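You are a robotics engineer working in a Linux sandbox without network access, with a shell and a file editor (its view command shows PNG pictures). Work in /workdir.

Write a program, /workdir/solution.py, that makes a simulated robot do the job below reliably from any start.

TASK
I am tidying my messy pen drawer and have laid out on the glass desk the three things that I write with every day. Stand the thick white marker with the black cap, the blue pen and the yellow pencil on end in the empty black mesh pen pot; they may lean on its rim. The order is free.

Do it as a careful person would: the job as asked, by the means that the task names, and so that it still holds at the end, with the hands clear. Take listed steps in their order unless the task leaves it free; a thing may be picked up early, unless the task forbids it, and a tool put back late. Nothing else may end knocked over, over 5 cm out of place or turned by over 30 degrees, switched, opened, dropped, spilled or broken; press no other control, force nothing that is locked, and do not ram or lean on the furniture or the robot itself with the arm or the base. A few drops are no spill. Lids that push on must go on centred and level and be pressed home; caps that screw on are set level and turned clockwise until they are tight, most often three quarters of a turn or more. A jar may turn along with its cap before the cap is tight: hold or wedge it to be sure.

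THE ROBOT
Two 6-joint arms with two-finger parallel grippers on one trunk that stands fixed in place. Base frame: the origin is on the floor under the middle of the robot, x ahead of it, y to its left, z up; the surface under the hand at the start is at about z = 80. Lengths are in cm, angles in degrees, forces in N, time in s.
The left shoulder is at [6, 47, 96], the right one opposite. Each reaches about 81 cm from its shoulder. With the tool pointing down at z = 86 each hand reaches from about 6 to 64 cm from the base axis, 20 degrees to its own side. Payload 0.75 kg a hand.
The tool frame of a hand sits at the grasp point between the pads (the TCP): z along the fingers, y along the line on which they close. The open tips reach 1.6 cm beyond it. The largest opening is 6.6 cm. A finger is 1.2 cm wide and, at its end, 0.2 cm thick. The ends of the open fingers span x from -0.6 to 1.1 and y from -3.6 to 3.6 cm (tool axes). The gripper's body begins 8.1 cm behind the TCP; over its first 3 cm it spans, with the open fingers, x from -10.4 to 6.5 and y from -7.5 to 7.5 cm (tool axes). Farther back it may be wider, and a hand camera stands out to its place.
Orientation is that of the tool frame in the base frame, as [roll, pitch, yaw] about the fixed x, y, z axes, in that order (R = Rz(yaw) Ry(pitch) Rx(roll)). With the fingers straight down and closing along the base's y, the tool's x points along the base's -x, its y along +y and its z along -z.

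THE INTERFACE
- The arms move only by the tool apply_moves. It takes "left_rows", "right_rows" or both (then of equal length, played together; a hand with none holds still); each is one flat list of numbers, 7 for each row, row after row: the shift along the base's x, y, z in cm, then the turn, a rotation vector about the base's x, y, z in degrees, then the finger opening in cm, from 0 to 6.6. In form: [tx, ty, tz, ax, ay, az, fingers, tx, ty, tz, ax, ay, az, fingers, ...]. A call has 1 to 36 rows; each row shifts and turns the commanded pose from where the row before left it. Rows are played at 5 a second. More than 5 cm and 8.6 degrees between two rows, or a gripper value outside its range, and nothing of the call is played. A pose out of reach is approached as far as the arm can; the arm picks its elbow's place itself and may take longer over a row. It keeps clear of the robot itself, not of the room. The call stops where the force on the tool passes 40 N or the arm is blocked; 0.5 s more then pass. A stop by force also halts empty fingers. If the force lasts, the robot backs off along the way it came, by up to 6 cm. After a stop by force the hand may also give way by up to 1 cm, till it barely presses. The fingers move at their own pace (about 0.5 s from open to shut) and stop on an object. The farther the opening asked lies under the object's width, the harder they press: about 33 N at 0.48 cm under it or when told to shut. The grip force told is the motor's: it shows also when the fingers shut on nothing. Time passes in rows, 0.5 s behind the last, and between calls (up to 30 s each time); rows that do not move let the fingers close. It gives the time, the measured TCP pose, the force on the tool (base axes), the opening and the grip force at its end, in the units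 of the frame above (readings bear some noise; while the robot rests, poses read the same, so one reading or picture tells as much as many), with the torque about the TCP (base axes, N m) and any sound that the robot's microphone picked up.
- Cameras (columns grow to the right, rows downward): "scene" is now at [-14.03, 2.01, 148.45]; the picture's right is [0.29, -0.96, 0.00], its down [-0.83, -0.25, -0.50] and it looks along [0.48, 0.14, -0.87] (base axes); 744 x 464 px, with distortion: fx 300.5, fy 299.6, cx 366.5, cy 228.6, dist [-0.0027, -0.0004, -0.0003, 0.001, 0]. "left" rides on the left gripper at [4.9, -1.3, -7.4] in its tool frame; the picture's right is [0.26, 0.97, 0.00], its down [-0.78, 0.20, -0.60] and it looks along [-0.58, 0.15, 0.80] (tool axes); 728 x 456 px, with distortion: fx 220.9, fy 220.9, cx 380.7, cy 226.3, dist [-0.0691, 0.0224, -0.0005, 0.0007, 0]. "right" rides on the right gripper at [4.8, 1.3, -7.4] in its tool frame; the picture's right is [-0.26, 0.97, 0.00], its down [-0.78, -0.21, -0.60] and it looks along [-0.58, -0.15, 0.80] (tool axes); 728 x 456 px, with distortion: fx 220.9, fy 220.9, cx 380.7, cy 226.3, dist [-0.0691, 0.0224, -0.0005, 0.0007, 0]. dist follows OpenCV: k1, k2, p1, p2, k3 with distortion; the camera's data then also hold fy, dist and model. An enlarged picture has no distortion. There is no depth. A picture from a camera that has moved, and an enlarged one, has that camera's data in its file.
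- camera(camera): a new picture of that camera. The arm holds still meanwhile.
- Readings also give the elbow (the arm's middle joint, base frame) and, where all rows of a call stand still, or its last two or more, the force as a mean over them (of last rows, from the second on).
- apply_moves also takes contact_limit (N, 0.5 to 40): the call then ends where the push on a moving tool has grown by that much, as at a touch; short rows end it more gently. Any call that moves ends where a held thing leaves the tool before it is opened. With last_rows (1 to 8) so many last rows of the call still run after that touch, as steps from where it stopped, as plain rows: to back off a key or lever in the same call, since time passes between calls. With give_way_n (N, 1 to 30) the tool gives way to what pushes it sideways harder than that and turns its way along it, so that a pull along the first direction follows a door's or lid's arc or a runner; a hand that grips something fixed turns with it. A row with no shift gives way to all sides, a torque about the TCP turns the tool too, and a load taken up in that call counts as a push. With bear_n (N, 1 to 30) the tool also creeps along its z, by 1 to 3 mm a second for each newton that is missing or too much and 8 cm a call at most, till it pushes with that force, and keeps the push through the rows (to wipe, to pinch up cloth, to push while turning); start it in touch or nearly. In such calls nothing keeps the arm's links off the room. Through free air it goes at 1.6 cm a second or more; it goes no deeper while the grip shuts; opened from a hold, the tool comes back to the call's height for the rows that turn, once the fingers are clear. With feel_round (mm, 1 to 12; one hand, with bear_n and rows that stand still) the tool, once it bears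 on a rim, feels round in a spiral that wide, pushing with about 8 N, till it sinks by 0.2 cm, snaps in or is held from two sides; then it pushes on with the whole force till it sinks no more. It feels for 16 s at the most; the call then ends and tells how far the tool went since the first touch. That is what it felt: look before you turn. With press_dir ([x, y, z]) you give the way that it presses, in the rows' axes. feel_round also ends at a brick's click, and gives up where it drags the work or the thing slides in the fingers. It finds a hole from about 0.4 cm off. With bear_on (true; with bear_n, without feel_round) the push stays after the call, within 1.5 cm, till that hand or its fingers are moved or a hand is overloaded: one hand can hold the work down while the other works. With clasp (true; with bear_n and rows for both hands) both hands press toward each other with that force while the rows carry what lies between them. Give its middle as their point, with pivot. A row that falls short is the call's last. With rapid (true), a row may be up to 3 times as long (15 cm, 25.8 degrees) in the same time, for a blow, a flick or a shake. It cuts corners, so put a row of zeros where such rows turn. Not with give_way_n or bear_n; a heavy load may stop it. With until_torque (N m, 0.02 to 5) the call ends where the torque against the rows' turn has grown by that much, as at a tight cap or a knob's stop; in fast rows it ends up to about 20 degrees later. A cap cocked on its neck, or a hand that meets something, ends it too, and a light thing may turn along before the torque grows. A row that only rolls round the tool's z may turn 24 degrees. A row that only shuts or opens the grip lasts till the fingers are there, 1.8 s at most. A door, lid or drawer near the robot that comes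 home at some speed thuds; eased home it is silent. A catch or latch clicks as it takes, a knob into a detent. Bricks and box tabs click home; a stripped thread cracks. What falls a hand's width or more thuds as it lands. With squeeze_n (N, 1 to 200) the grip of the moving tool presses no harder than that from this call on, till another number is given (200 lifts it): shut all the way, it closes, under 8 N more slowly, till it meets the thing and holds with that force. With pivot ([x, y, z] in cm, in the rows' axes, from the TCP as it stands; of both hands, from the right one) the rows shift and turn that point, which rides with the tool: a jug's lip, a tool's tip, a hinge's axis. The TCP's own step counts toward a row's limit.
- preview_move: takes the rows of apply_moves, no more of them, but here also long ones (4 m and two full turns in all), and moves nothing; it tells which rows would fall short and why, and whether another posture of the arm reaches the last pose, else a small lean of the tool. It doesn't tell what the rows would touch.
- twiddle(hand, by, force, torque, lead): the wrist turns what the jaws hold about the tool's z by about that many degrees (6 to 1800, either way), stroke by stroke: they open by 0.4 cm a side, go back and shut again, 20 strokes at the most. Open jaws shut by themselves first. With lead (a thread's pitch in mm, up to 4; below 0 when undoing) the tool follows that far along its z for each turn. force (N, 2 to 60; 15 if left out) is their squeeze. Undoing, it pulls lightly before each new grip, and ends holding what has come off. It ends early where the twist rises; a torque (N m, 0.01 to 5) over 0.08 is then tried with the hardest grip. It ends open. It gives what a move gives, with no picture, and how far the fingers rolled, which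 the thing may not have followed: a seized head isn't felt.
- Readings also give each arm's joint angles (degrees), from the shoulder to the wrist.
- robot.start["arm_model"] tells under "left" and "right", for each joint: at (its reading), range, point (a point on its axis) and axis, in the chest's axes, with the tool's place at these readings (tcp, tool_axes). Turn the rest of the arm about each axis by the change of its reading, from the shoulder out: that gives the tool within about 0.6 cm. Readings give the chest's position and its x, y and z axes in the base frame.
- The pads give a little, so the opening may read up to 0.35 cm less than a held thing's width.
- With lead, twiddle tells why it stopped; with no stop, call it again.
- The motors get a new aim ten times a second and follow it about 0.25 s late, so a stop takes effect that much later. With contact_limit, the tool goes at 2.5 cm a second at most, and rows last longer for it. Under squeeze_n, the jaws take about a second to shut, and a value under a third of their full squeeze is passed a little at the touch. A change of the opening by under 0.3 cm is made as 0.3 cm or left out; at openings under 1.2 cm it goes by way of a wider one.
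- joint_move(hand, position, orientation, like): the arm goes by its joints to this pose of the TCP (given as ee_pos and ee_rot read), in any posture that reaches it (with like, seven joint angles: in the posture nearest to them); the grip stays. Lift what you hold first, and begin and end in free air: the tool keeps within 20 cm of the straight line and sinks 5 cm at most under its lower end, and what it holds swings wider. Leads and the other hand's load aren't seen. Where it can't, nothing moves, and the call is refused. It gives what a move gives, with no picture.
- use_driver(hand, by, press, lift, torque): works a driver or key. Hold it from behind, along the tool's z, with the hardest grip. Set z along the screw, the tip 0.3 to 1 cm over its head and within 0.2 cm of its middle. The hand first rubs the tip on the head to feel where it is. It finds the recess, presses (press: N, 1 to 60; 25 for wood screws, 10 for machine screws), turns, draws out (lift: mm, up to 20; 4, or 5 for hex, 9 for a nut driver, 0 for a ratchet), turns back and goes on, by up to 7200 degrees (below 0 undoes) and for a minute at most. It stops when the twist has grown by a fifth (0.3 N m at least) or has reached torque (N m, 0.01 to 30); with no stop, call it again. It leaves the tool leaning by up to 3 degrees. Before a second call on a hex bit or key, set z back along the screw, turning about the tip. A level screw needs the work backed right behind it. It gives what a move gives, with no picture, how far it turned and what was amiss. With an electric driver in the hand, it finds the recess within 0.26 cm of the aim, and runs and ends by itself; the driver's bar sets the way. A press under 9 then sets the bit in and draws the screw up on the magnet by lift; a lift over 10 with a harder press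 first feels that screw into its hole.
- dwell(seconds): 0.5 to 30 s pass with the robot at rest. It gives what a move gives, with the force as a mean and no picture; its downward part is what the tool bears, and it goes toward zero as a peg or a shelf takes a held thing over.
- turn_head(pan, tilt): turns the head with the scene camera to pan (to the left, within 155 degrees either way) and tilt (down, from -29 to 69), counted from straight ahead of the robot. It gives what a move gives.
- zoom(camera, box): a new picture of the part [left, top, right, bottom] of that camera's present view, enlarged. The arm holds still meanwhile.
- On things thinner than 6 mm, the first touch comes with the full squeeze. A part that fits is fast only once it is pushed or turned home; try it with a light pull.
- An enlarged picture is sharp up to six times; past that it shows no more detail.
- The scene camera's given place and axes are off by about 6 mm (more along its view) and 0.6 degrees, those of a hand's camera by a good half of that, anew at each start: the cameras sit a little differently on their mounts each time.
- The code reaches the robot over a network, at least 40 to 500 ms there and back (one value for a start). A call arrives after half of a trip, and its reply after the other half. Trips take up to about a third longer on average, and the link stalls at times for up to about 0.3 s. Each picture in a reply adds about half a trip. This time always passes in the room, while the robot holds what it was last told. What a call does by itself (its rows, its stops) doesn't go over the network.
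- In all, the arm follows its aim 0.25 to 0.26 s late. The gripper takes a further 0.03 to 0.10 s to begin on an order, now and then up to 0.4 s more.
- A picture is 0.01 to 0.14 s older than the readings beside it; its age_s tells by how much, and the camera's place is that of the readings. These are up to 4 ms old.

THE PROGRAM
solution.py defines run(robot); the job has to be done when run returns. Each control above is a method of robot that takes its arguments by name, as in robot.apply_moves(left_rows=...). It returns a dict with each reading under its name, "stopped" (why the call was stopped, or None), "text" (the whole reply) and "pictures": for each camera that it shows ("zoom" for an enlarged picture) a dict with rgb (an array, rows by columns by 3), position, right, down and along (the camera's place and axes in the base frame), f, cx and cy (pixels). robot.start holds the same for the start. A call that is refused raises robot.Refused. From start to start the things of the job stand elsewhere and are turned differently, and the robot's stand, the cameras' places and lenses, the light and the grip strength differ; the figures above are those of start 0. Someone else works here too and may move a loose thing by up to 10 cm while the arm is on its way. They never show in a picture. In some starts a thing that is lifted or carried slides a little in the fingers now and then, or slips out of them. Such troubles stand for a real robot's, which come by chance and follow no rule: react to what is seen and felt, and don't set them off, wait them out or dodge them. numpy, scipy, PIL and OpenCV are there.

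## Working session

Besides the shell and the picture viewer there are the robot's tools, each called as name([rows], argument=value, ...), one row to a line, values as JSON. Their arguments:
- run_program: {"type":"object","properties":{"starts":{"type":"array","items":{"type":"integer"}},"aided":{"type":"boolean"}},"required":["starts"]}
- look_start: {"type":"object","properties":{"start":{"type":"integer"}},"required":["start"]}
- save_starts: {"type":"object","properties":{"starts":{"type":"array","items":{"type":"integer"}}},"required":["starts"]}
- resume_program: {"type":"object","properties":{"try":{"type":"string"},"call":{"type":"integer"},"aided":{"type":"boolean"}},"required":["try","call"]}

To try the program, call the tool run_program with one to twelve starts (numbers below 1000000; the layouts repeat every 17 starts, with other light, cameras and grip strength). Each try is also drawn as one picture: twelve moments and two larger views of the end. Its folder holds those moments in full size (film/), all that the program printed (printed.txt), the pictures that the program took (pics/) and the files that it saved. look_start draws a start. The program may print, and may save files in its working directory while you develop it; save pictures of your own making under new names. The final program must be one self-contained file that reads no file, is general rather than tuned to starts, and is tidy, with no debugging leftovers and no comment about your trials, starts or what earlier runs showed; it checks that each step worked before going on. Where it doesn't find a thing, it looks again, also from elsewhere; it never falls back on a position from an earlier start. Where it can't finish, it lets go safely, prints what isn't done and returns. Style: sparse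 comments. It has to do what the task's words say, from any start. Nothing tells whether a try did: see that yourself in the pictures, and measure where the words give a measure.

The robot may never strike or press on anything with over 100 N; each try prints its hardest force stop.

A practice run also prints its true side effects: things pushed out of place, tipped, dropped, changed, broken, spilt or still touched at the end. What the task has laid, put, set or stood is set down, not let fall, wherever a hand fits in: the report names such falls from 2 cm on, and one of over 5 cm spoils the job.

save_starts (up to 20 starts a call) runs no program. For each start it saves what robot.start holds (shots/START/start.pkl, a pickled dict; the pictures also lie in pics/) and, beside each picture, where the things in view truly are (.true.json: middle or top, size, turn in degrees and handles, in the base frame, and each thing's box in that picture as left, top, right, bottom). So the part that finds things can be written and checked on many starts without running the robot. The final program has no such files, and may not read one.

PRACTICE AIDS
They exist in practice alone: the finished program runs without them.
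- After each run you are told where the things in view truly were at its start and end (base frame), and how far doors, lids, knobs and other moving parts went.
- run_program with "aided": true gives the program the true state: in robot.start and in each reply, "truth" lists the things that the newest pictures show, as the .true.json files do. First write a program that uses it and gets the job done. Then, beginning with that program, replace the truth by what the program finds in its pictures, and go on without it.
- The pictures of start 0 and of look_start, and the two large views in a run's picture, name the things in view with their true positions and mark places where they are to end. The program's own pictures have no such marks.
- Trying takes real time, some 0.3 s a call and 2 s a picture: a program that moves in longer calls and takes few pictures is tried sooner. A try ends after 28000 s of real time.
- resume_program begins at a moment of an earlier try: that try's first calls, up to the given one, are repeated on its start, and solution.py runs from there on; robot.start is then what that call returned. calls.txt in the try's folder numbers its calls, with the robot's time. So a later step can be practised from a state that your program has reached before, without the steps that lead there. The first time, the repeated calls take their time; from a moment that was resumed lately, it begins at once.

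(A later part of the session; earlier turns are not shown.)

```bash
cd /workdir; ls -R runs | head -60; cut -c1-400 runs/002_start0/printed.txt; cat runs/002_start0/calls.txt | cut -c1-200
```

```text
runs:
002_start0

runs/002_start0:
calls.txt
film
film.png
pics
printed.txt
solution.py

runs/002_start0/film:
00_0s.png
01_0s.png
02_6s.png
03_6s.png
04_6s.png
05_6s.png
06_11s.png
07_11s.png
08_11s.png
09_11s.png
10_11s.png
11_11s.png

runs/002_start0/pics:
000_left.json
000_left.png
000_right.json
000_right.png
000_scene.json
000_scene.png
007_zoom.json
007_zoom.png
008_zoom.json
008_zoom.png
010_zoom.json
010_zoom.png
011_zoom.json
011_zoom.png
start 0.0 [33.91, -10.09, 98.94] [-179.4, -0.4, -179.9] [-0.2, 0.4, -0.7] 6.6 None ['scene', 'right', 'left']
['Refused', '_answer', '_n', 'start']
[{'name': 'marker pen', 'centre': [27.4, -13.9, 80.9], 'size': [13.5, 2.0, 1.8], 'yaw': 96.0, 'tilt': 0, 'foot_top_z': [80.0, 81.8]}, {'name': 'pen pot', 'top': [36.8, 17.4, 80.4], 'size': [5.5, 5.5], 'yaw': -86.0}, {'name': 'pencil', 'centre': [25.7, 22.4, 80.4], 'size': [17.2, 0.8, 0.8], 'yaw': -123.0, 'tilt': 0, 'foot_top_z': [80.0, 80.8]}, {'name': 'rubber-grip pen', 'centre': [44.0, -10.9, 80
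zero 1.1 [33.9, -10.07, 98.94] [-179.4, -0.5, -179.9] [-2.0, -1.3, -0.2] 6.6 None []
time_s: 1.1
left_ee_pos: [36.94, 19.54, 101.23]
left_ee_rot: [179.6, -0.6, -180.0]
left_force: [-1.1, 0.9, -1.6]
left_mean force: [-1.79, 1.51, -1.65]
left_wrist_torque: [-0.15, -0.24, 0.0]
left_grip_width: 6.6
left_grasp_force: 0.1
left_joint angles: [41.6, 11.4, 0.0, 84.4, 0.1, 84.9, 41.5]
left_elbow: [14.8, 39.19, 124.22]
right_ee_pos: [33.9, -10.07, 98.94]
right_ee_rot: [-179.4, -0.5, -179.9]
right_force: [-2.0, -1.3, -0.2]
right_mean force: [-1.5, -1.34, -0.39]
right_wrist_torque: [-0.14, -0.07, -0.01]
right_grip_width: 6.6
right_grasp_force: 0.0
right_joint angles: [52.9, 21.8, 0.0, 73.5, 0.1, 85.5, 52.8]
right_elbow: [16.01, -33.71, 121.58]
right joints allow a turn about the tool's z of: [120.0, -220.0]
chest position: [0.0, 0.0, 95.99]
chest axes: [[1.0, 0.0, 0.0], [0.0, 1.0, 0.0], [0.0, 0.0, 1.0]]
head pan, tilt: [16.8, 60.0]
dict_keys(['stopped', 'text', 'time_s', 'left_ee_pos', 'left_ee_rot', 'left_force', 'left_mean force', 'left_wrist_torque', 'left_grip_width', 'left_grasp_force', 'left_joint angles', 'left_elbow', 'right_ee_pos', 'right_ee_rot', 'right_force', 'right_mean force', 'right_wrist_torque', 'right_grip_width', 'right_grasp_force', 'right_joint angles', 'right_elbow', "right joints allow a turn about th
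zero 2.2 [33.9, -10.07, 98.95] [-179.4, -0.5, -179.9] [-1.6, -2.2, 0.1] 6.6 None []
up 3.9 [34.34, -24.62, 108.74] [-179.5, -0.9, -179.9] [14.0, 10.8, 6.4] 6.6 None []
up 3.9 [37.21, 34.15, 110.46] [179.3, -1.9, 180.0] [-0.9, -0.5, -9.9] 6.6 None []
dwell 5.6 [34.26, -24.74, 108.66] [-179.4, -1.1, 180.0] [10.9, 9.5, 3.9] 6.6 None []
head 7.0 [34.24, -24.75, 108.66] [-179.4, -1.1, 180.0] [10.3, 8.2, 3.2] 6.6 None []
time_s: 7.0
left_ee_pos: [37.22, 34.29, 110.68]
left_ee_rot: [179.4, -1.8, 180.0]
left_force: [-1.3, 0.4, -9.8]
left_wrist_torque: [-0.04, -0.38, 0.03]
left_grip_width: 6.6
left_grasp_force: 0.0
left_joint angles: [22.1, -2.3, 0.0, 83.9, 0.2, 100.4, 22.1]
left_elbow: [10.41, 45.19, 126.19]
right_ee_pos: [34.24, -24.75, 108.66]
right_ee_rot: [-179.4, -1.1, 180.0]
right_force: [10.3, 8.2, 3.2]
right_wrist_torque: [0.26, -0.2, -0.01]
right_grip_width: 6.6
right_grasp_force: 0.1
right_joint angles: [38.1, 1.1, 0.0, 83.6, 0.2, 96.6, 38.1]
right_elbow: [11.1, -43.02, 125.9]
chest position: [0.0, 0.0, 95.99]
chest axes: [[1.0, 0.0, 0.0], [0.0, 1.0, 0.0], [0.0, 0.0, 1.0]]
head pan, tilt: [0.0, 51.9]
2.87 times; it has an f, cx and cy of its own
{'position': array([-12.82,  -0.  , 149.5 ]), 'right': array([-1.e-04, -1.e+00,  0.e+00]), 'down': array([-7.871e-01,  1.000e-04, -6.168e-01]), 'along': array([ 6.168e-01, -1.000e-04, -7.871e-01]), 'f': 863.5, 'cx': 348.0, 'cy': 313.3, 'age_s': 0.021, 'rgb': (462, 744, 3)}
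yaw 10.3 [33.99, -25.02, 108.76] [178.1, -1.1, -95.3] [-5.4, -4.6, -8.3] 2.99 None []
{'position': array([ 32.61,  32.93, 118.39]), 'right': array([-0.2562,  0.9665,  0.0151]), 'down': array([0.7926, 0.2011, 0.5757]), 'along': array([ 0.5534,  0.1594, -0.8175]), 'f': 417.5, 'cx': 742.4, 'cy': 449.4, 'age_s': 0.014, 'rgb': (453, 728, 3)}
{'stopped': None, 'text': 'every row is in reach', 'every row is in reach': '', 'truth': [{'name': 'marker pen', 'centre': [27.4, -13.9, 80.9], 'size': [13.5, 2.0, 1.8], 'yaw': 96.0, 'tilt': 0, 'foot_top_z': [80.0, 81.8]}, {'name': 'pen pot', 'top': [36.8, 17.4, 80.4], 'size': [5.5, 5.5], 'yaw': -86.0}, {'name': 'pencil', 'centre': [25.7, 22.4, 80.4], 'size': [17.2, 0.8, 0.8], 'yaw': -123.0, 'tilt
Traceback (most recent call last):
  File "solution.py", line 19, in run
    r=robot.joint_move(hand='right',position=[40,-15,105],orientation=[180,-40,180]); show('jm',r); print(r['text'])
Refused: it found no way there; nothing moved
1 1.1 s apply_moves
2 2.2 s apply_moves
3 3.9 s apply_moves
4 5.6 s dwell
5 7.0 s turn_head
6 7.2 s zoom
7 7.5 s zoom
8 10.3 s apply_moves
9 10.5 s zoom
10 10.8 s zoom
11 11.1 s preview_move
```

View /workdir/runs/002_start0/film.png

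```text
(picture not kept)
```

```bash
cd /workdir; cat > mont.py <<'E'
import sys,cv2,numpy as np
def mont(files,out,cols=2,w=744,h=464,label=True):
    ims=[]
    for f in files:
        im=cv2.imread(f) if isinstance(f,str) else f
        s=min(w/im.shape[1],h/im.shape[0]); im=cv2.resize(im,None,fx=s,fy=s,interpolation=cv2.INTER_AREA if s<1 else cv2.INTER_CUBIC)
        c=np.zeros((h,w,3),np.uint8); c[:im.shape[0],:im.shape[1]]=im[:h,:w]
        if label and isinstance(f,str): cv2.putText(c,f.replace('runs/','').replace('pics/','').replace('.png',''),(4,14),0,.45,(0,0,255),1)
        ims.append(c)
    while len(ims)%cols: ims.append(ims[0]*0)
    cv2.imwrite(out,np.vstack([np.hstack(ims[k:k+cols]) for k in range(0,len(ims),cols)]))
if __name__=='__main__':
    cols=int(sys.argv[1]); w=min(744,1500//cols)
    mont(sys.argv[2:],'/tmp/m.png',cols,w,int(w*464/744))
E
python3 mont.py 2 runs/002_start0/pics/*zoom.png
```

```text
(no output)
```

View /tmp/m.png

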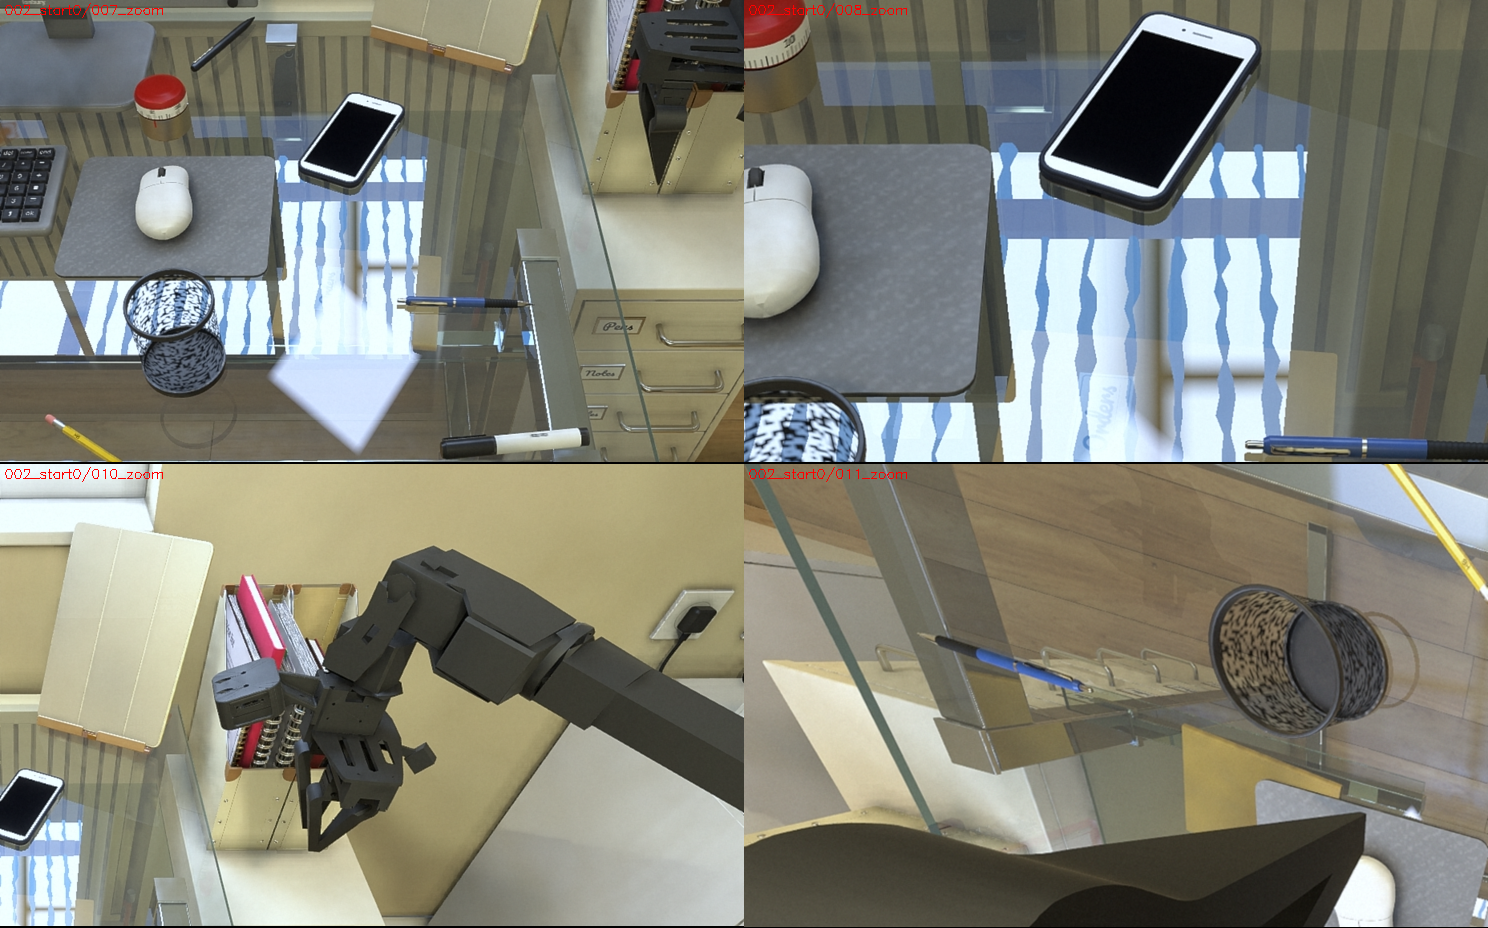

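```bash
cd /workdir; cat > pnp.py <<'E'
import json,pickle,numpy as np,itertools
from scipy.spatial.transform import Rotation as Rot
from scipy.optimize import least_squares
def proj(c,P,dR=np.eye(3),dp=np.zeros(3)):
    A=np.array([c['right'],c['down'],c['along']])@dR.T
    q=(P-np.array(c['position'])-dp)@A.T
    x,y=q[...,0]/q[...,2],q[...,1]/q[...,2]
    if 'dist' in c:
        k1,k2,p1,p2,k3=c['dist']; r=x*x+y*y; s=1+k1*r+k2*r*r
        x,y=x*s+2*p1*x*y+p2*(r+2*x*x),y*s+p1*(r+2*y*y)+2*p2*x*y
    return np.stack([c['f']*x+c['cx'],c.get('fy',c['f'])*y+c['cy']],-1)
def corners(t):
    s=np.array(list(itertools.product([-.5,.5],repeat=3)))*t['size']
    return s@Rot.from_euler('z',t['yaw'],degrees=True).as_matrix().T+t['centre']
def fit(c,things,W,H):
    T=[t for t in things if 'box' in t and 'size' in t and len(t['size'])==3 and t.get('tilt',0)==0]
    def res(x):
        dR=Rot.from_rotvec(x[:3],degrees=True).as_matrix(); o=[]
        for t in T:
            u=proj(c,corners(t),dR,x[3:]); b=np.r_[u.min(0),u.max(0)]
            B=np.array(t['box']); ok=(B>0)&(B<np.array([W,H,W,H])-1)
            o+=list((b-B)[ok])
        return np.r_[o,x[3:]*.3]
    s=least_squares(res,np.zeros(6),loss='soft_l1')
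    return s.x,np.median(abs(s.fun)),np.abs(s.fun).max(),len(T)
if __name__=='__main__':
  np.set_printoptions(precision=2,suppress=True)
  for i in range(17):
    d=pickle.load(open(f'shots/{i}/start.pkl','rb'))
    for n in ['scene','left','right']:
        c=d['pictures'][n]; th=json.load(open(f'shots/{i}/pics/000_{n}.true.json'))['things']
        x,m,mx,k=fit(c,th,*c['rgb'].shape[1::-1]); print(i,n,x,round(m,2),round(mx,1),k)
E
python3 pnp.py
```

```text
0 scene [ 0.95 -0.45 -0.34 -0.62  0.54  0.91] 1.08 5.5 7
0 left [-10.25   7.8    2.08   0.54   2.87   4.63] 3.05 61.8 8
0 right [ 4.22  3.18 -1.91  0.99 -0.62  1.5 ] 2.46 48.1 6
1 scene [-0.11  0.29  0.54 -0.77 -0.13 -0.47] 0.61 7.3 6
1 left [ 1.4  -1.6  -2.13 -0.02 -0.22 -0.33] 0.99 30.4 6
1 right [  8.05 -11.56  -1.82  -6.82  -4.9   -1.5 ] 2.05 54.9 5
2 scene [-1.13  0.08 -0.32 -1.13  0.8   0.22] 1.04 6.1 7
2 left [ 0.07  0.16  5.71 -0.61 -0.78  0.3 ] 2.86 28.5 7
2 right [ 0.88 -0.53 -2.24 -1.06 -0.47  0.12] 0.95 22.4 6
3 scene [-0.51 -2.86 -0.62 -4.61  1.   -2.67] 1.6 17.6 6
3 left [-0.19 -1.23  1.6  -0.28  1.79  2.  ] 3.75 63.8 6
3 right [ 2.73  5.57 -1.02  2.15 -1.94  4.15] 2.34 35.8 5
4 scene [ 0.41  0.79  0.92 -0.9  -1.75  1.25] 0.56 10.1 6
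4 left [ 1.34  2.97  2.21  0.11 -2.82  2.86] 1.07 9.4 5
4 right [ 3.03 -1.69  4.65 -1.08 -3.5   0.55] 3.36 78.8 6
5 scene [ 1.92  0.4   1.16 -2.03 -3.42  1.49] 1.02 10.3 6
5 left [ 4.12  6.14  2.71  1.79 -2.11  3.36] 1.35 46.5 5
5 right [-1.46  0.79 -0.78 -0.09 -0.16  0.22] 1.35 68.6 5
6 scene [-0.2   0.96 -0.49 -0.18  0.12  2.76] 1.15 6.1 6
6 left [ 5.18 -3.03  0.95 -0.47 -2.67  0.26] 1.95 24.6 4
6 right [-2.44  1.13 -3.46 -0.59  0.58  2.63] 3.26 76.2 6
7 scene [-0.37 -0.49  0.37 -1.24 -0.72  1.5 ] 1.0 14.0 8
7 left [-1.98  0.63  1.34 -0.55 -0.57  0.54] 2.53 56.6 8
7 right [ 18.51   6.16  -7.13   1.14 -11.01  -5.38] 4.19 55.5 6
8 scene [ 0.11 -0.16  0.5  -1.54 -0.69  1.58] 1.33 14.5 6
8 left [-0.7   3.76  2.49  0.88 -0.6   0.72] 1.53 60.8 5
8 right [ 0.76 -4.78  3.03 -2.16  0.4  -0.34] 1.55 69.4 5
9 scene [-0.55 -1.86  0.52 -2.52  0.33 -2.32] 1.58 8.1 6
9 left [ 0.5  -4.09 -1.97 -1.17  0.82 -0.92] 1.01 59.6 6
9 right [-0.44 -0.1  -0.56 -0.46  0.68  0.84] 1.76 81.1 5
10 scene [-0.64  1.08  0.05 -0.16  0.74  1.18] 1.24 8.2 7
10 left [ 7.4   4.59  2.43  1.45 -4.95  4.1 ] 3.53 45.6 8
10 right [-3.19 -0.5  -2.78 -0.77  1.16  1.7 ] 6.85 46.4 6
11 scene [-0.16 -0.18 -0.31  0.3   0.09  0.29] 0.63 17.0 8
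11 left [ 6.02 -3.59 -2.91 -0.81 -1.91 -0.13] 2.08 52.8 8
11 right [-0.03  0.38 -3.24 -0.97  0.89  0.48] 3.35 54.6 8
12 scene [-0.08  0.08  0.41  0.55 -1.88 -0.69] 1.65 15.6 7
12 left [ 5.5   1.16  3.04  0.19 -2.09  0.65] 2.59 58.8 8
12 right [-2.91 -8.37 -2.58 -3.73  0.35 -1.69] 3.71 47.1 7
13 scene [ 0.76 -0.35  1.   -0.87 -1.08  0.2 ] 1.08 15.0 7
13 left [-0.23  2.2  -2.17 -0.18 -0.1   0.95] 3.02 54.5 8
13 right [-8.31 -7.58  0.11 -4.73  4.45  2.12] 3.05 29.0 5
14 scene [-1.17 -1.07  0.15 -2.14  0.74  0.06] 1.28 4.4 6
14 left [ 2.84  0.27 -3.13 -0.08 -2.44  1.19] 1.38 13.1 5
14 right [-0.43  1.06 -4.56 -0.34  1.69  0.75] 1.03 86.7 5
15 scene [-0.08 -0.01 -0.46 -0.77  0.98  0.68] 0.9 7.5 7
15 left [0.27 3.3  0.52 0.29 0.09 1.66] 3.96 24.3 8
15 right [ 2.4   3.55 -2.3   1.2  -0.15  1.56] 2.8 67.6 7
16 scene [ 1.23 -0.42  0.02 -0.33 -1.85  1.53] 1.26 9.5 7
16 left [ 1.87 -3.53 -0.63 -0.98 -0.06 -0.25] 2.87 35.7 8
16 right [ 4.19  0.75  0.5   1.34 -2.94  0.86] 2.32 54.6 7
```

```bash
cd /workdir; mkdir -p src; cat > src/kin.py <<'E'
import numpy as np
from scipy.spatial.transform import Rotation as Rot
UP = np.array([0.0, 0.0, 1.0])
UPPER, FORE, HAND = 30.6, 30.0, 20.0
def unit(v):
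    v = np.asarray(v, float)
    return v / np.maximum(np.linalg.norm(v, axis=-1, keepdims=True), 1e-9)
def heading(deg):
    a = np.radians(deg)
    return np.stack([np.cos(a), np.sin(a), 0 * a], -1)
def turn(axis, deg):
    return Rot.from_rotvec(np.asarray(axis, float) * deg, degrees=True).as_matrix()
def solve_arm(S, p, R):
    W = p - HAND * R[:, 2]
    r = W - S
    D = np.linalg.norm(r)
    if not 14 < D < UPPER + FORE - 0.5:
        return None
    waist = np.degrees(np.arctan2(r[1], r[0]))
    out = heading(waist)
    rise = np.arcsin(r[2] / D) + np.arccos((UPPER**2 + D * D - FORE**2) / (2 * UPPER * D))
    f = unit(r - UPPER * (np.cos(rise) * out + np.sin(rise) * UP))
    side = np.cross(UP, out)
    z = R[:, 2]
    w = unit(np.cross(f, z))
    return np.r_[waist, np.degrees([rise, np.arctan2(f[2], f @ out), np.arctan2(side @ z, -np.cross(f, side) @ z),
                                    np.arccos(np.clip(f @ z, -1, 1)), np.arctan2(np.cross(w, R[:, 1]) @ z, w @ R[:, 1])])]
def arm_pose(S, q):
    out = heading(q[0]); side = np.cross(UP, out)
    E = S + UPPER * turn(side, -q[1]) @ out
    f = turn(side, -q[2]) @ out
    w = turn(f, q[3]) @ side
    z = turn(w, q[4]) @ f
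    y = turn(z, q[5]) @ w
    return E + FORE * f + HAND * z, np.column_stack([np.cross(y, z), y, z])
class Arm:
    def __init__(s, robot, name):
        s.robot, s.name = robot, name
        s.S = np.array(robot.start['arm_model'][name]['point'][1]) + robot.start['chest position']
        s.read(robot.start); s.open = 6.6
    def read(s, r):
        s.r = r
        s.p = np.array(r[s.name + '_ee_pos']); s.R = Rot.from_euler('xyz', r[s.name + '_ee_rot'], degrees=True).as_matrix()
        s.w = r[s.name + '_grip_width']; s.F = np.array(r[s.name + '_force'])
    def path(s, p, R, step=2.5, ang=7):
        a, b = solve_arm(s.S, s.p, s.R), solve_arm(s.S, p, R)
        ts = np.linspace(0, 1, 61)
        Rs = [arm_pose(s.S, a + (b - a) * t)[1] for t in ts]
        tot = max(np.degrees(Rot.from_matrix(Rs[i + 1] @ Rs[i].T).magnitude()) for i in range(60)) * 60
        n = int(max(1, np.ceil(np.linalg.norm(p - s.p) / step), np.ceil(tot / ang)))
        return [(s.p + (p - s.p) * t, arm_pose(s.S, a + (b - a) * t)[1]) for t in np.linspace(0, 1, n + 1)]
    def rows(s, path):
        return [[*(b[0] - a[0]), *Rot.from_matrix(b[1] @ a[1].T).as_rotvec(degrees=True), s.open] for a, b in zip(path, path[1:])]
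    def play(s, rows, **kw):
        for i in range(0, len(rows), 36):
            r = s.robot.apply_moves(**{s.name + '_rows': [float(v) for row in rows[i:i + 36] for v in row]}, **kw)
            s.read(r)
            if r['stopped']: print('STOP', r['stopped']); return r['stopped']
    def go(s, p, R=None, step=2.5, settle=0, **kw):
        p = np.array(p, float); R = s.R if R is None else R
        st = s.play(s.rows(s.path(p, R, step)), **kw)
        for i in range(settle):
            if st or np.linalg.norm(p - s.p) < .12: break
            st = s.play(s.rows(s.path(p, R, step)), **kw)
        return st
    def grip(s, w, n=3, **kw):
        s.open = w
        return s.play([[0] * 6 + [w]] * n, **kw)
    def show(s, tag, p=None, R=None):
        e = '' if p is None else f' err {np.round(s.p - p, 2)}'
        if R is not None: e += f' rot {np.round(Rot.from_matrix(s.R @ R.T).as_rotvec(degrees=True), 1)}'
        print(tag, s.r['time_s'], s.p, s.F, s.w, s.r[s.name + '_grasp_force'], e)
def tool(az, tilt, sign=1):
    u = heading(az)
    z = np.sin(np.radians(tilt)) * u - np.cos(np.radians(tilt)) * UP
    y = sign * np.cross(UP, u)
    return np.column_stack([np.cross(y, z), y, z])
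def project(c, P):
    q = (np.asarray(P) - c['position']) @ np.array([c['right'], c['down'], c['along']]).T
    x, y = q[..., 0] / q[..., 2], q[..., 1] / q[..., 2]
    if 'dist' in c:
        k1, k2, p1, p2, k3 = c['dist']; r = x * x + y * y; s = 1 + k1 * r + k2 * r * r
        x, y = x * s + 2 * p1 * x * y + p2 * (r + 2 * x * x), y * s + p1 * (r + 2 * y * y) + 2 * p2 * x * y
    return np.stack([c['f'] * x + c['cx'], c.get('fy', c['f']) * y + c['cy']], -1)
def zoom_at(robot, cam, c, P, wpx):
    u = project(c, P); H, W = c['rgb'].shape[:2]; h = wpx * H / W
    l = float(np.clip(u[0] - wpx / 2, 0, W - wpx)); t = float(np.clip(u[1] - h / 2, 0, H - h))
    return robot.zoom(camera=cam, box=[l, t, l + wpx, t + h])
E
cat src/kin.py > solution.py; cat >> solution.py <<'E'
def run(robot):
    L,Rr=Arm(robot,'left'),Arm(robot,'right')
    for a in (L,Rr):
        q=solve_arm(a.S,a.p,a.R); print(np.round(q,1),robot.start[a.name+'_joint angles'],np.round(arm_pose(a.S,q)[0]-a.p,2), np.abs(arm_pose(a.S,q)[1]-a.R).max().round(3))
    L.go([30,38,108]); a=Rr
    robot.turn_head(pan=0,tilt=50)
    sc=robot.camera(camera='scene')['pictures']['scene']
    a.read(L.r); a.grip(1.0)
    for R,p in [(tool(90,70),[40,-5,108]),(tool(90,90)@turn([0,0,1],-45),[40,0,112]),(tool(90,90)@turn([0,0,1],45),[40,0,112])]:
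        print(solve_arm(a.S,np.array(p),R))
        a.go(p,R); a.show('side',p,R)
        a.go(p,R); a.show('side',p,R)
        zoom_at(robot,'scene',sc,a.p-6*a.R[:,2],150)
    a.open=3.2
    p=np.array([35,-4,90]);R=tool(60,25)
    a.go([35,-5,105],R)
    for i in range(4):
        a.go(p,R); a.show('hover',p,R)
    for i in range(5):
        a.play([[.2,0,0,0,0,0,a.open]]); a.show('step x')
    for i in range(5):
        a.play([[-.2,0,0,0,0,0,a.open]]); a.show('step -x')
    a.go([35,-4,84],R); a.show('low')
    for i in range(11):
        a.play([[0,0,-.4,0,0,0,a.open]]); a.show('down')
    zoom_at(robot,'scene',sc,a.p,124)
    robot.camera(camera='right')
    a.play([[0,0,1,0,0,0,a.open]]*5); a.show('up')
    a.play([[0,0,-.5,0,0,0,a.open]]*2); a.show('dn')
    a.play([[0,0,-.3,0,0,0,a.open]]*14,contact_limit=5); a.show('contact'); print(a.r['text'])
    a.play([[0,0,0,0,0,0,a.open]]*3); a.show('rest')
    a.play([[0,0,1,0,0,0,a.open]]*5); a.show('up')
    a.play([[0,0,-.5,0,0,0,a.open]]*7); a.show('dn')
    a.play([[0,0,0,0,0,0,a.open]]*6,bear_n=3); a.show('bear'); print(a.r['text'])
    a.play([[0,0,1,0,0,0,a.open]]*5); a.show('up')
E
```

```text
(no output)
```

run_program(starts=[0], aided=true)

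```text
start 0: the program ran to its end; ended at 63 s after 50 calls; force stops 0; side effects: none; picture: runs/003_start0/film.png
truly, at the start (base frame, cm): marker pen middle [27.4, -13.9, 80.9], turned 96.0 degrees; pen pot top [36.8, 17.4, 80.4], turned -86.0 degrees; pencil middle [25.7, 22.4, 80.4], turned -123.0 degrees; rubber-grip pen middle [44.0, -10.9, 80.5], turned -92.0 degrees; pen pot middle [36.8, 17.4, 84.9], turned -86.0 degrees; computer mouse middle [58.0, 22.0, 82.2], turned -82.0 degrees; mouse mat middle [57.5, 21.5, 80.2], turned -90.0 degrees; dial middle [73.0, 24.0, 84.8], turned to 0.0 degrees (shut 0.0, open 355.0); timer middle [73.0, 24.0, 81.7], turned -100.0 degrees; mobile phone middle [70.0, 0.7, 80.5], turned -115.0 degrees
truly, at the end (base frame, cm): marker pen middle [27.4, -13.9, 80.9], turned 96.0 degrees; pen pot top [36.8, 17.4, 80.4], turned -86.0 degrees; pencil middle [25.7, 22.4, 80.4], turned -123.0 degrees; rubber-grip pen middle [44.0, -10.9, 80.5], turned -92.0 degrees; pen pot middle [36.8, 17.4, 84.9], turned -86.0 degrees; mouse mat middle [57.5, 21.5, 80.2], turned -90.0 degrees; computer mouse middle [58.0, 22.0, 82.2], turned -82.0 degrees; yellow order book cover middle [60.1, 0.1, 63.0], turned to -0.0 degrees (shut 0.0, open 185.0); yellow order book middle [59.7, 0.0, 62.5], turned -6.0 degrees; mobile phone middle [70.0, 0.7, 80.5], turned -115.0 degrees
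truly, parts that move: dial turns from 0 (shut) to 355 (open) degrees: 0 at the start, 0 to 0 on the way, 0 at the end; phone side button slides from 0 (shut) to 1 (open) mm: -0 at the start, -0 to -0 on the way, -0 at the end; yellow order book cover turns from 0 (shut) to 185 (open) degrees: -0 at the start, -0 to -0 on the way, -0 at the end
1 
down 48.1 [35.   -3.86 81.76] [-2.9 -5.8 22. ] 3.16 0.0 
down 49.0 [35.01 -3.85 81.76] [-6.2 -9.4 28.8] 3.16 0.1 
up 51.3 [34.43 -4.68 82.95] [-1.1 -2.3 -9.4] 3.2 0.1 
dn 52.4 [34.62 -4.4  83.13] [ 1.7  2.1 -1. ] 3.2 0.1 
STOP stopped in row 5 (right hand): the force on the tool changed by as much as was asked; the commanded pose now lies on the row's line, as far along as the tool got
contact 54.1 [34.8  -4.2  83.12] [-0.1 -1.7 -1.5] 3.2 0.0 
time_s: 54.1
left_ee_pos: [30.12, 37.81, 108.31]
left_ee_rot: [-180.0, -0.7, -179.9]
left_force: [6.2, -3.3, 7.1]
left_wrist_torque: [0.17, 0.41, 0.02]
left_grip_width: 6.6
left_grasp_force: 0.1
left_joint angles: [20.6, -18.6, 0.0, 104.9, 0.2, 94.4, 20.7]
left_elbow: [2.31, 48.39, 126.32]
right_ee_pos: [34.8, -4.2, 83.12]
right_ee_rot: [179.9, 25.0, -120.3]
right_force: [-0.1, -1.7, -1.5]
right_wrist_torque: [0.3, -0.15, -0.01]
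right_grip_width: 3.2
right_grasp_force: 0.0
right_joint angles: [55.3, 28.3, 0.0, 99.5, 4.3, 27.4, -7.9]
right_elbow: [17.1, -31.0, 119.6]
right joints allow a turn about the tool's z of: [180.0, -160.0]
chest position: [0.01, 0.0, 95.99]
chest axes: [[1.0, 0.0, 0.0], [0.0, 1.0, 0.0], [0.0, 0.0, 1.0]]
head pan, tilt: [-0.1, 50.0]
stopped in row 5 (right hand): the force on the tool changed by as much as was asked; the commanded pose now lies on the row's line, as far along as the tool got
rest 55.4 [34.79 -4.2  83.13] [ 2.7  0.6 -1.3] 3.2 0.0 
up 57.1 [34.52 -4.57 86.64] [ -0.9  -1.6 -10.6] 3.2 0.0 
dn 59.2 [34.89 -3.93 85.77] [2.6 3.3 7.1] 3.2 0.1 
bear 61.1 [34.86 -3.97 84.5 ] [ -8.  -11.    4.2] 3.2 0.0 
time_s: 61.1
left_ee_pos: [30.11, 37.83, 108.28]
left_ee_rot: [-180.0, -0.7, -179.9]
left_force: [1.7, -1.4, 1.4]
left_mean force: [1.77, -0.9, 1.23]
left_wrist_torque: [0.04, 0.14, 0.03]
left_grip_width: 6.6
left_grasp_force: 0.1
left_joint angles: [20.6, -18.6, 0.0, 105.0, 0.2, 94.3, 20.6]
left_elbow: [2.31, 48.39, 126.32]
right_ee_pos: [34.86, -3.97, 84.5]
right_ee_rot: [179.8, 25.0, -120.3]
right_force: [-8.0, -11.0, 4.2]
right_mean force: [-3.79, -5.0, 4.93]
right_wrist_torque: [-0.33, 0.14, 0.07]
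right_grip_width: 3.2
right_grasp_force: 0.0
right_joint angles: [55.3, 27.1, 0.0, 98.3, 4.2, 29.8, -7.7]
right_elbow: [16.81, -31.39, 119.99]
right joints allow a turn about the tool's z of: [180.0, -160.0]
chest position: [0.01, 0.0, 95.99]
chest axes: [[1.0, 0.0, 0.0], [0.0, 1.0, 0.0], [0.0, 0.0, 1.0]]
head pan, tilt: [-0.1, 50.0]
up 62.9 [34.74 -4.13 87.32] [-0.9 -2.4 -8.2] 3.2 0.1
```

```bash
cd /workdir; head -38 runs/003_start0/printed.txt; ls runs/003_start0/pics/*.png; python3 mont.py 2 runs/003_start0/pics/0[0-9][1-9]_*.png runs/003_start0/pics/0[1-9]0_*.png
```

```text
[-41.5  67.4  -5.8  -0.1  85.  -41.5] [41.6, 11.4, 0.0, 84.4, 0.1, 84.9, 41.5] [-0. -0.  0.] 0.0
[52.9 57.  -5.2 -0.  85.5 52.8] [52.9, 21.8, 0.0, 73.5, 0.0, 85.5, 52.8] [ 0. -0.  0.] 0.0
[ 34.31485581  65.76067977 -17.56145611  77.91050285  52.53688781
 -97.21638057]
side 11.0 [ 40.54  -4.86 106.61] [16.9  9.6  0.3] 0.99 0.2  err [ 0.54  0.14 -1.39] rot [-0.9  2.2  1. ]
side 11.9 [ 40.1   -4.92 108.1 ] [15.9  9.3  0.2] 0.99 0.0  err [0.1  0.08 0.1 ] rot [0.1 0.2 0.1]
[  38.45370922   59.98131756  -20.45752496  105.51222659   54.36207823
 -160.4710994 ]
side 14.5 [ 39.49  -0.35 113.17] [-13.7 -11.2  -1.7] 0.99 0.0  err [-0.51 -0.35  1.17] rot [ 0.2 -0.9  0.3]
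side 15.4 [ 3.9970e+01 -4.0000e-02  1.1205e+02] [-13.2 -11.7   0.1] 0.99 0.0  err [-0.03 -0.04  0.05] rot [ 0.2 -0.3  0.1]
[ 38.45370922  59.98131756 -20.45752496 105.51222659  54.36207823
 -70.4710994 ]
side 19.1 [ 40.15   0.25 111.58] [-2.3 -2.4 -2.3] 0.99 0.0  err [ 0.15  0.25 -0.42] rot [-1.1 -0.  -1. ]
side 20.0 [ 39.98   0.22 111.78] [-0.4  1.2 -0.7] 0.99 0.1  err [-0.02  0.22 -0.22] rot [-0.6  0.5 -0.5]
hover 25.6 [34.79 -4.31 92.  ] [2.8 2.5 5.3] 3.2 0.0  err [-0.21 -0.31  2.  ] rot [ 1.5 -1.6 -0.1]
hover 26.5 [34.66 -4.44 89.49] [-10.3 -14.6  -1.2] 3.2 0.0  err [-0.34 -0.44 -0.51] rot [-0.4 -0.1 -0.2]
hover 27.5 [34.93 -3.91 89.83] [-10.9 -13.6  -1. ] 3.2 0.0  err [-0.07  0.09 -0.17] rot [-0.4 -0.1  0.4]
hover 28.4 [35.03 -3.86 89.88] [-3.  -2.5  2.3] 3.2 0.1  err [ 0.03  0.14 -0.12] rot [0.  0.1 0.1]
step x 29.3 [35.18 -3.94 89.89] [ -8.5 -10.9  -0.7] 3.2 0.0 
step x 30.2 [35.31 -4.01 89.92] [ -9.6 -12.3  -0.9] 3.2 0.1 
step x 31.1 [35.54 -3.94 89.97] [-10.8 -13.8  -1. ] 3.2 0.0 
step x 32.0 [35.82 -3.99 90.02] [-12.7 -13.9  -1. ] 3.2 0.0 
step x 32.9 [35.99 -3.97 89.98] [-11.3 -15.   -0.1] 3.2 0.0 
step -x 33.8 [35.99 -3.96 89.99] [ -8.4 -12.4  -0.4] 3.2 0.1 
step -x 34.7 [35.96 -3.93 90.  ] [-0.1 -1.5  1.5] 3.2 0.0 
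step -x 35.6 [35.74 -3.78 89.99] [3.4 1.9 1.9] 3.2 0.0 
step -x 36.5 [35.62 -3.74 89.93] [5.3 6.5 3.6] 3.2 0.1 
step -x 37.5 [35.35 -3.79 89.72] [6.8 8.2 2.4] 3.2 0.0 
low 38.8 [35.02 -3.99 84.92] [2.9 2.7 5.5] 3.2 0.1 
down 39.9 [34.97 -4.01 84.37] [1.3 1.7 5. ] 3.2 0.0 
down 40.8 [34.99 -3.93 84.1 ] [2.8 3.1 5.7] 3.2 0.0 
down 41.7 [34.95 -3.95 83.66] [3.3 3.9 7. ] 3.2 0.0 
down 42.6 [34.97 -3.95 83.23] [3.4 4.5 5.8] 3.2 0.0 
down 43.5 [34.95 -3.94 82.83] [2.5 3.1 5.9] 3.2 0.0 
down 44.4 [34.98 -3.93 82.4 ] [2.3 3.9 5.1] 3.2 0.1 
down 45.3 [34.95 -3.92 82.04] [2.3 4.  6.1] 3.2 0.1 
down 46.2 [34.97 -3.9  81.78] [ 0.9  2.2 10.6] 3.2 0.2 
down 47.1 [34.98 -3.87 81.78] [-1.4 -0.9 13.8] 3.18 0.1 
runs/003_start0/pics/000_left.png
runs/003_start0/pics/000_right.png
runs/003_start0/pics/000_scene.png
runs/003_start0/pics/003_scene.png
runs/003_start0/pics/008_zoom.png
runs/003_start0/pics/011_zoom.png
runs/003_start0/pics/015_zoom.png
runs/003_start0/pics/048_zoom.png
runs/003_start0/pics/049_right.png
[ WARN:0@0.114] global loadsave.cpp:275 findDecoder imread_('runs/003_start0/pics/0[1-9]0_*.png'): can't open/read file: check file path/integrity
Traceback (most recent call last):
  File "/workdir/mont.py", line 14, in <module>
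    mont(sys.argv[2:],'/tmp/m.png',cols,w,int(w*464/744))
    ~~~~^^^^^^^^^^^^^^^^^^^^^^^^^^^^^^^^^^^^^^^^^^^^^^^^^
  File "/workdir/mont.py", line 6, in mont
    s=min(w/im.shape[1],h/im.shape[0]); im=cv2.resize(im,None,fx=s,fy=s,interpolation=cv2.INTER_AREA if s<1 else cv2.INTER_CUBIC)
            ^^^^^^^^
AttributeError: 'NoneType' object has no attribute 'shape'
```

View /tmp/m.png

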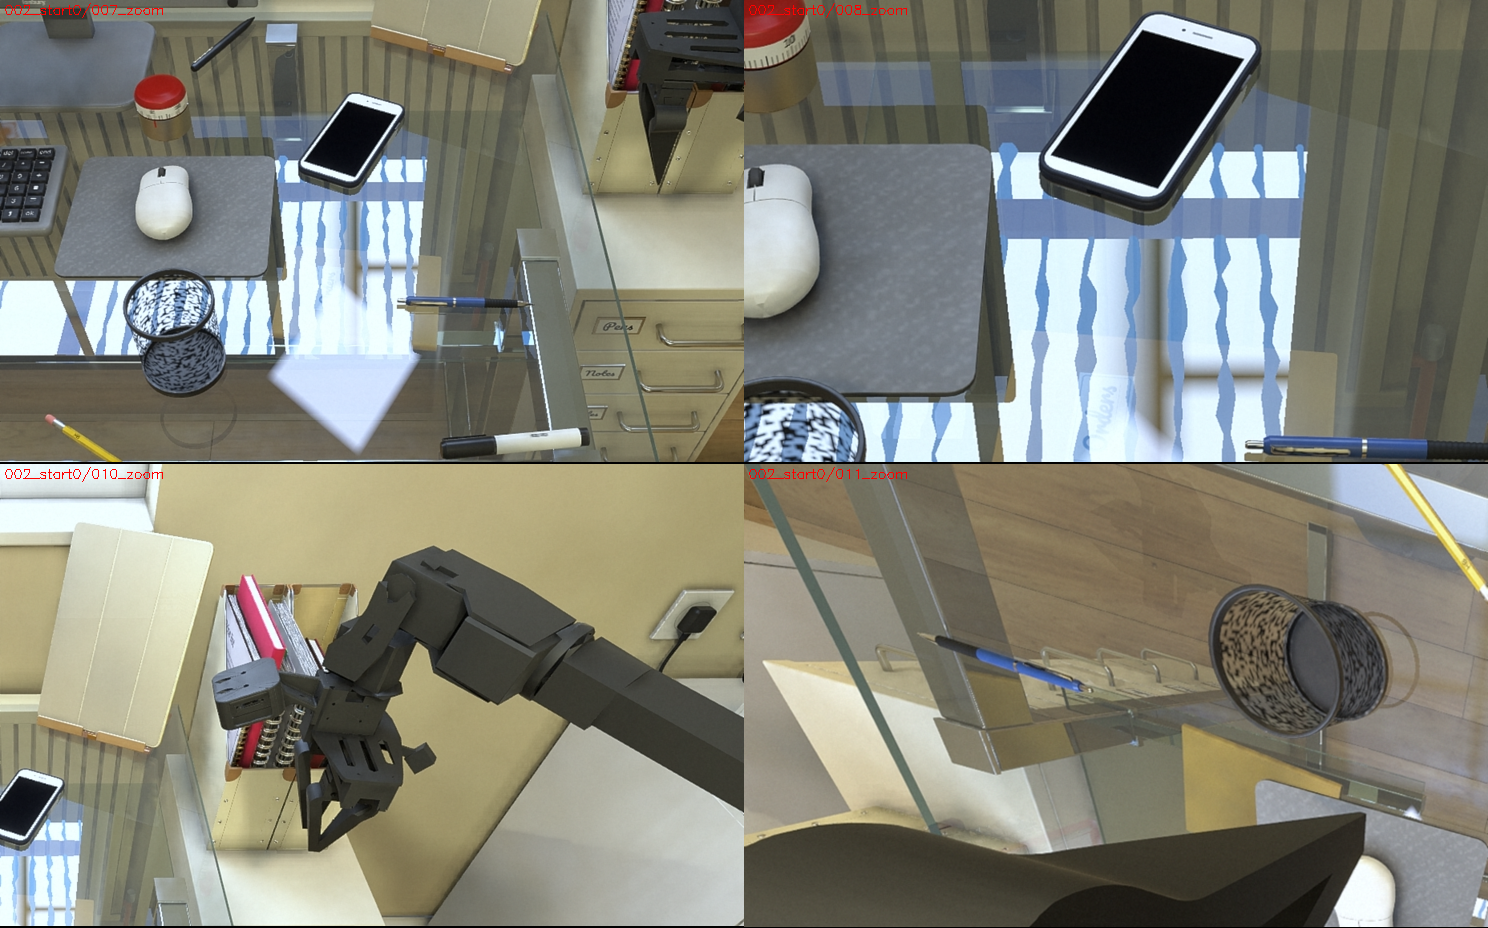

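```bash
cd /workdir; python3 mont.py 2 runs/003_start0/pics/{008,011,015,048}_zoom.png runs/003_start0/pics/049_right.png runs/003_start0/pics/003_scene.png
```

```text
(no output)
```

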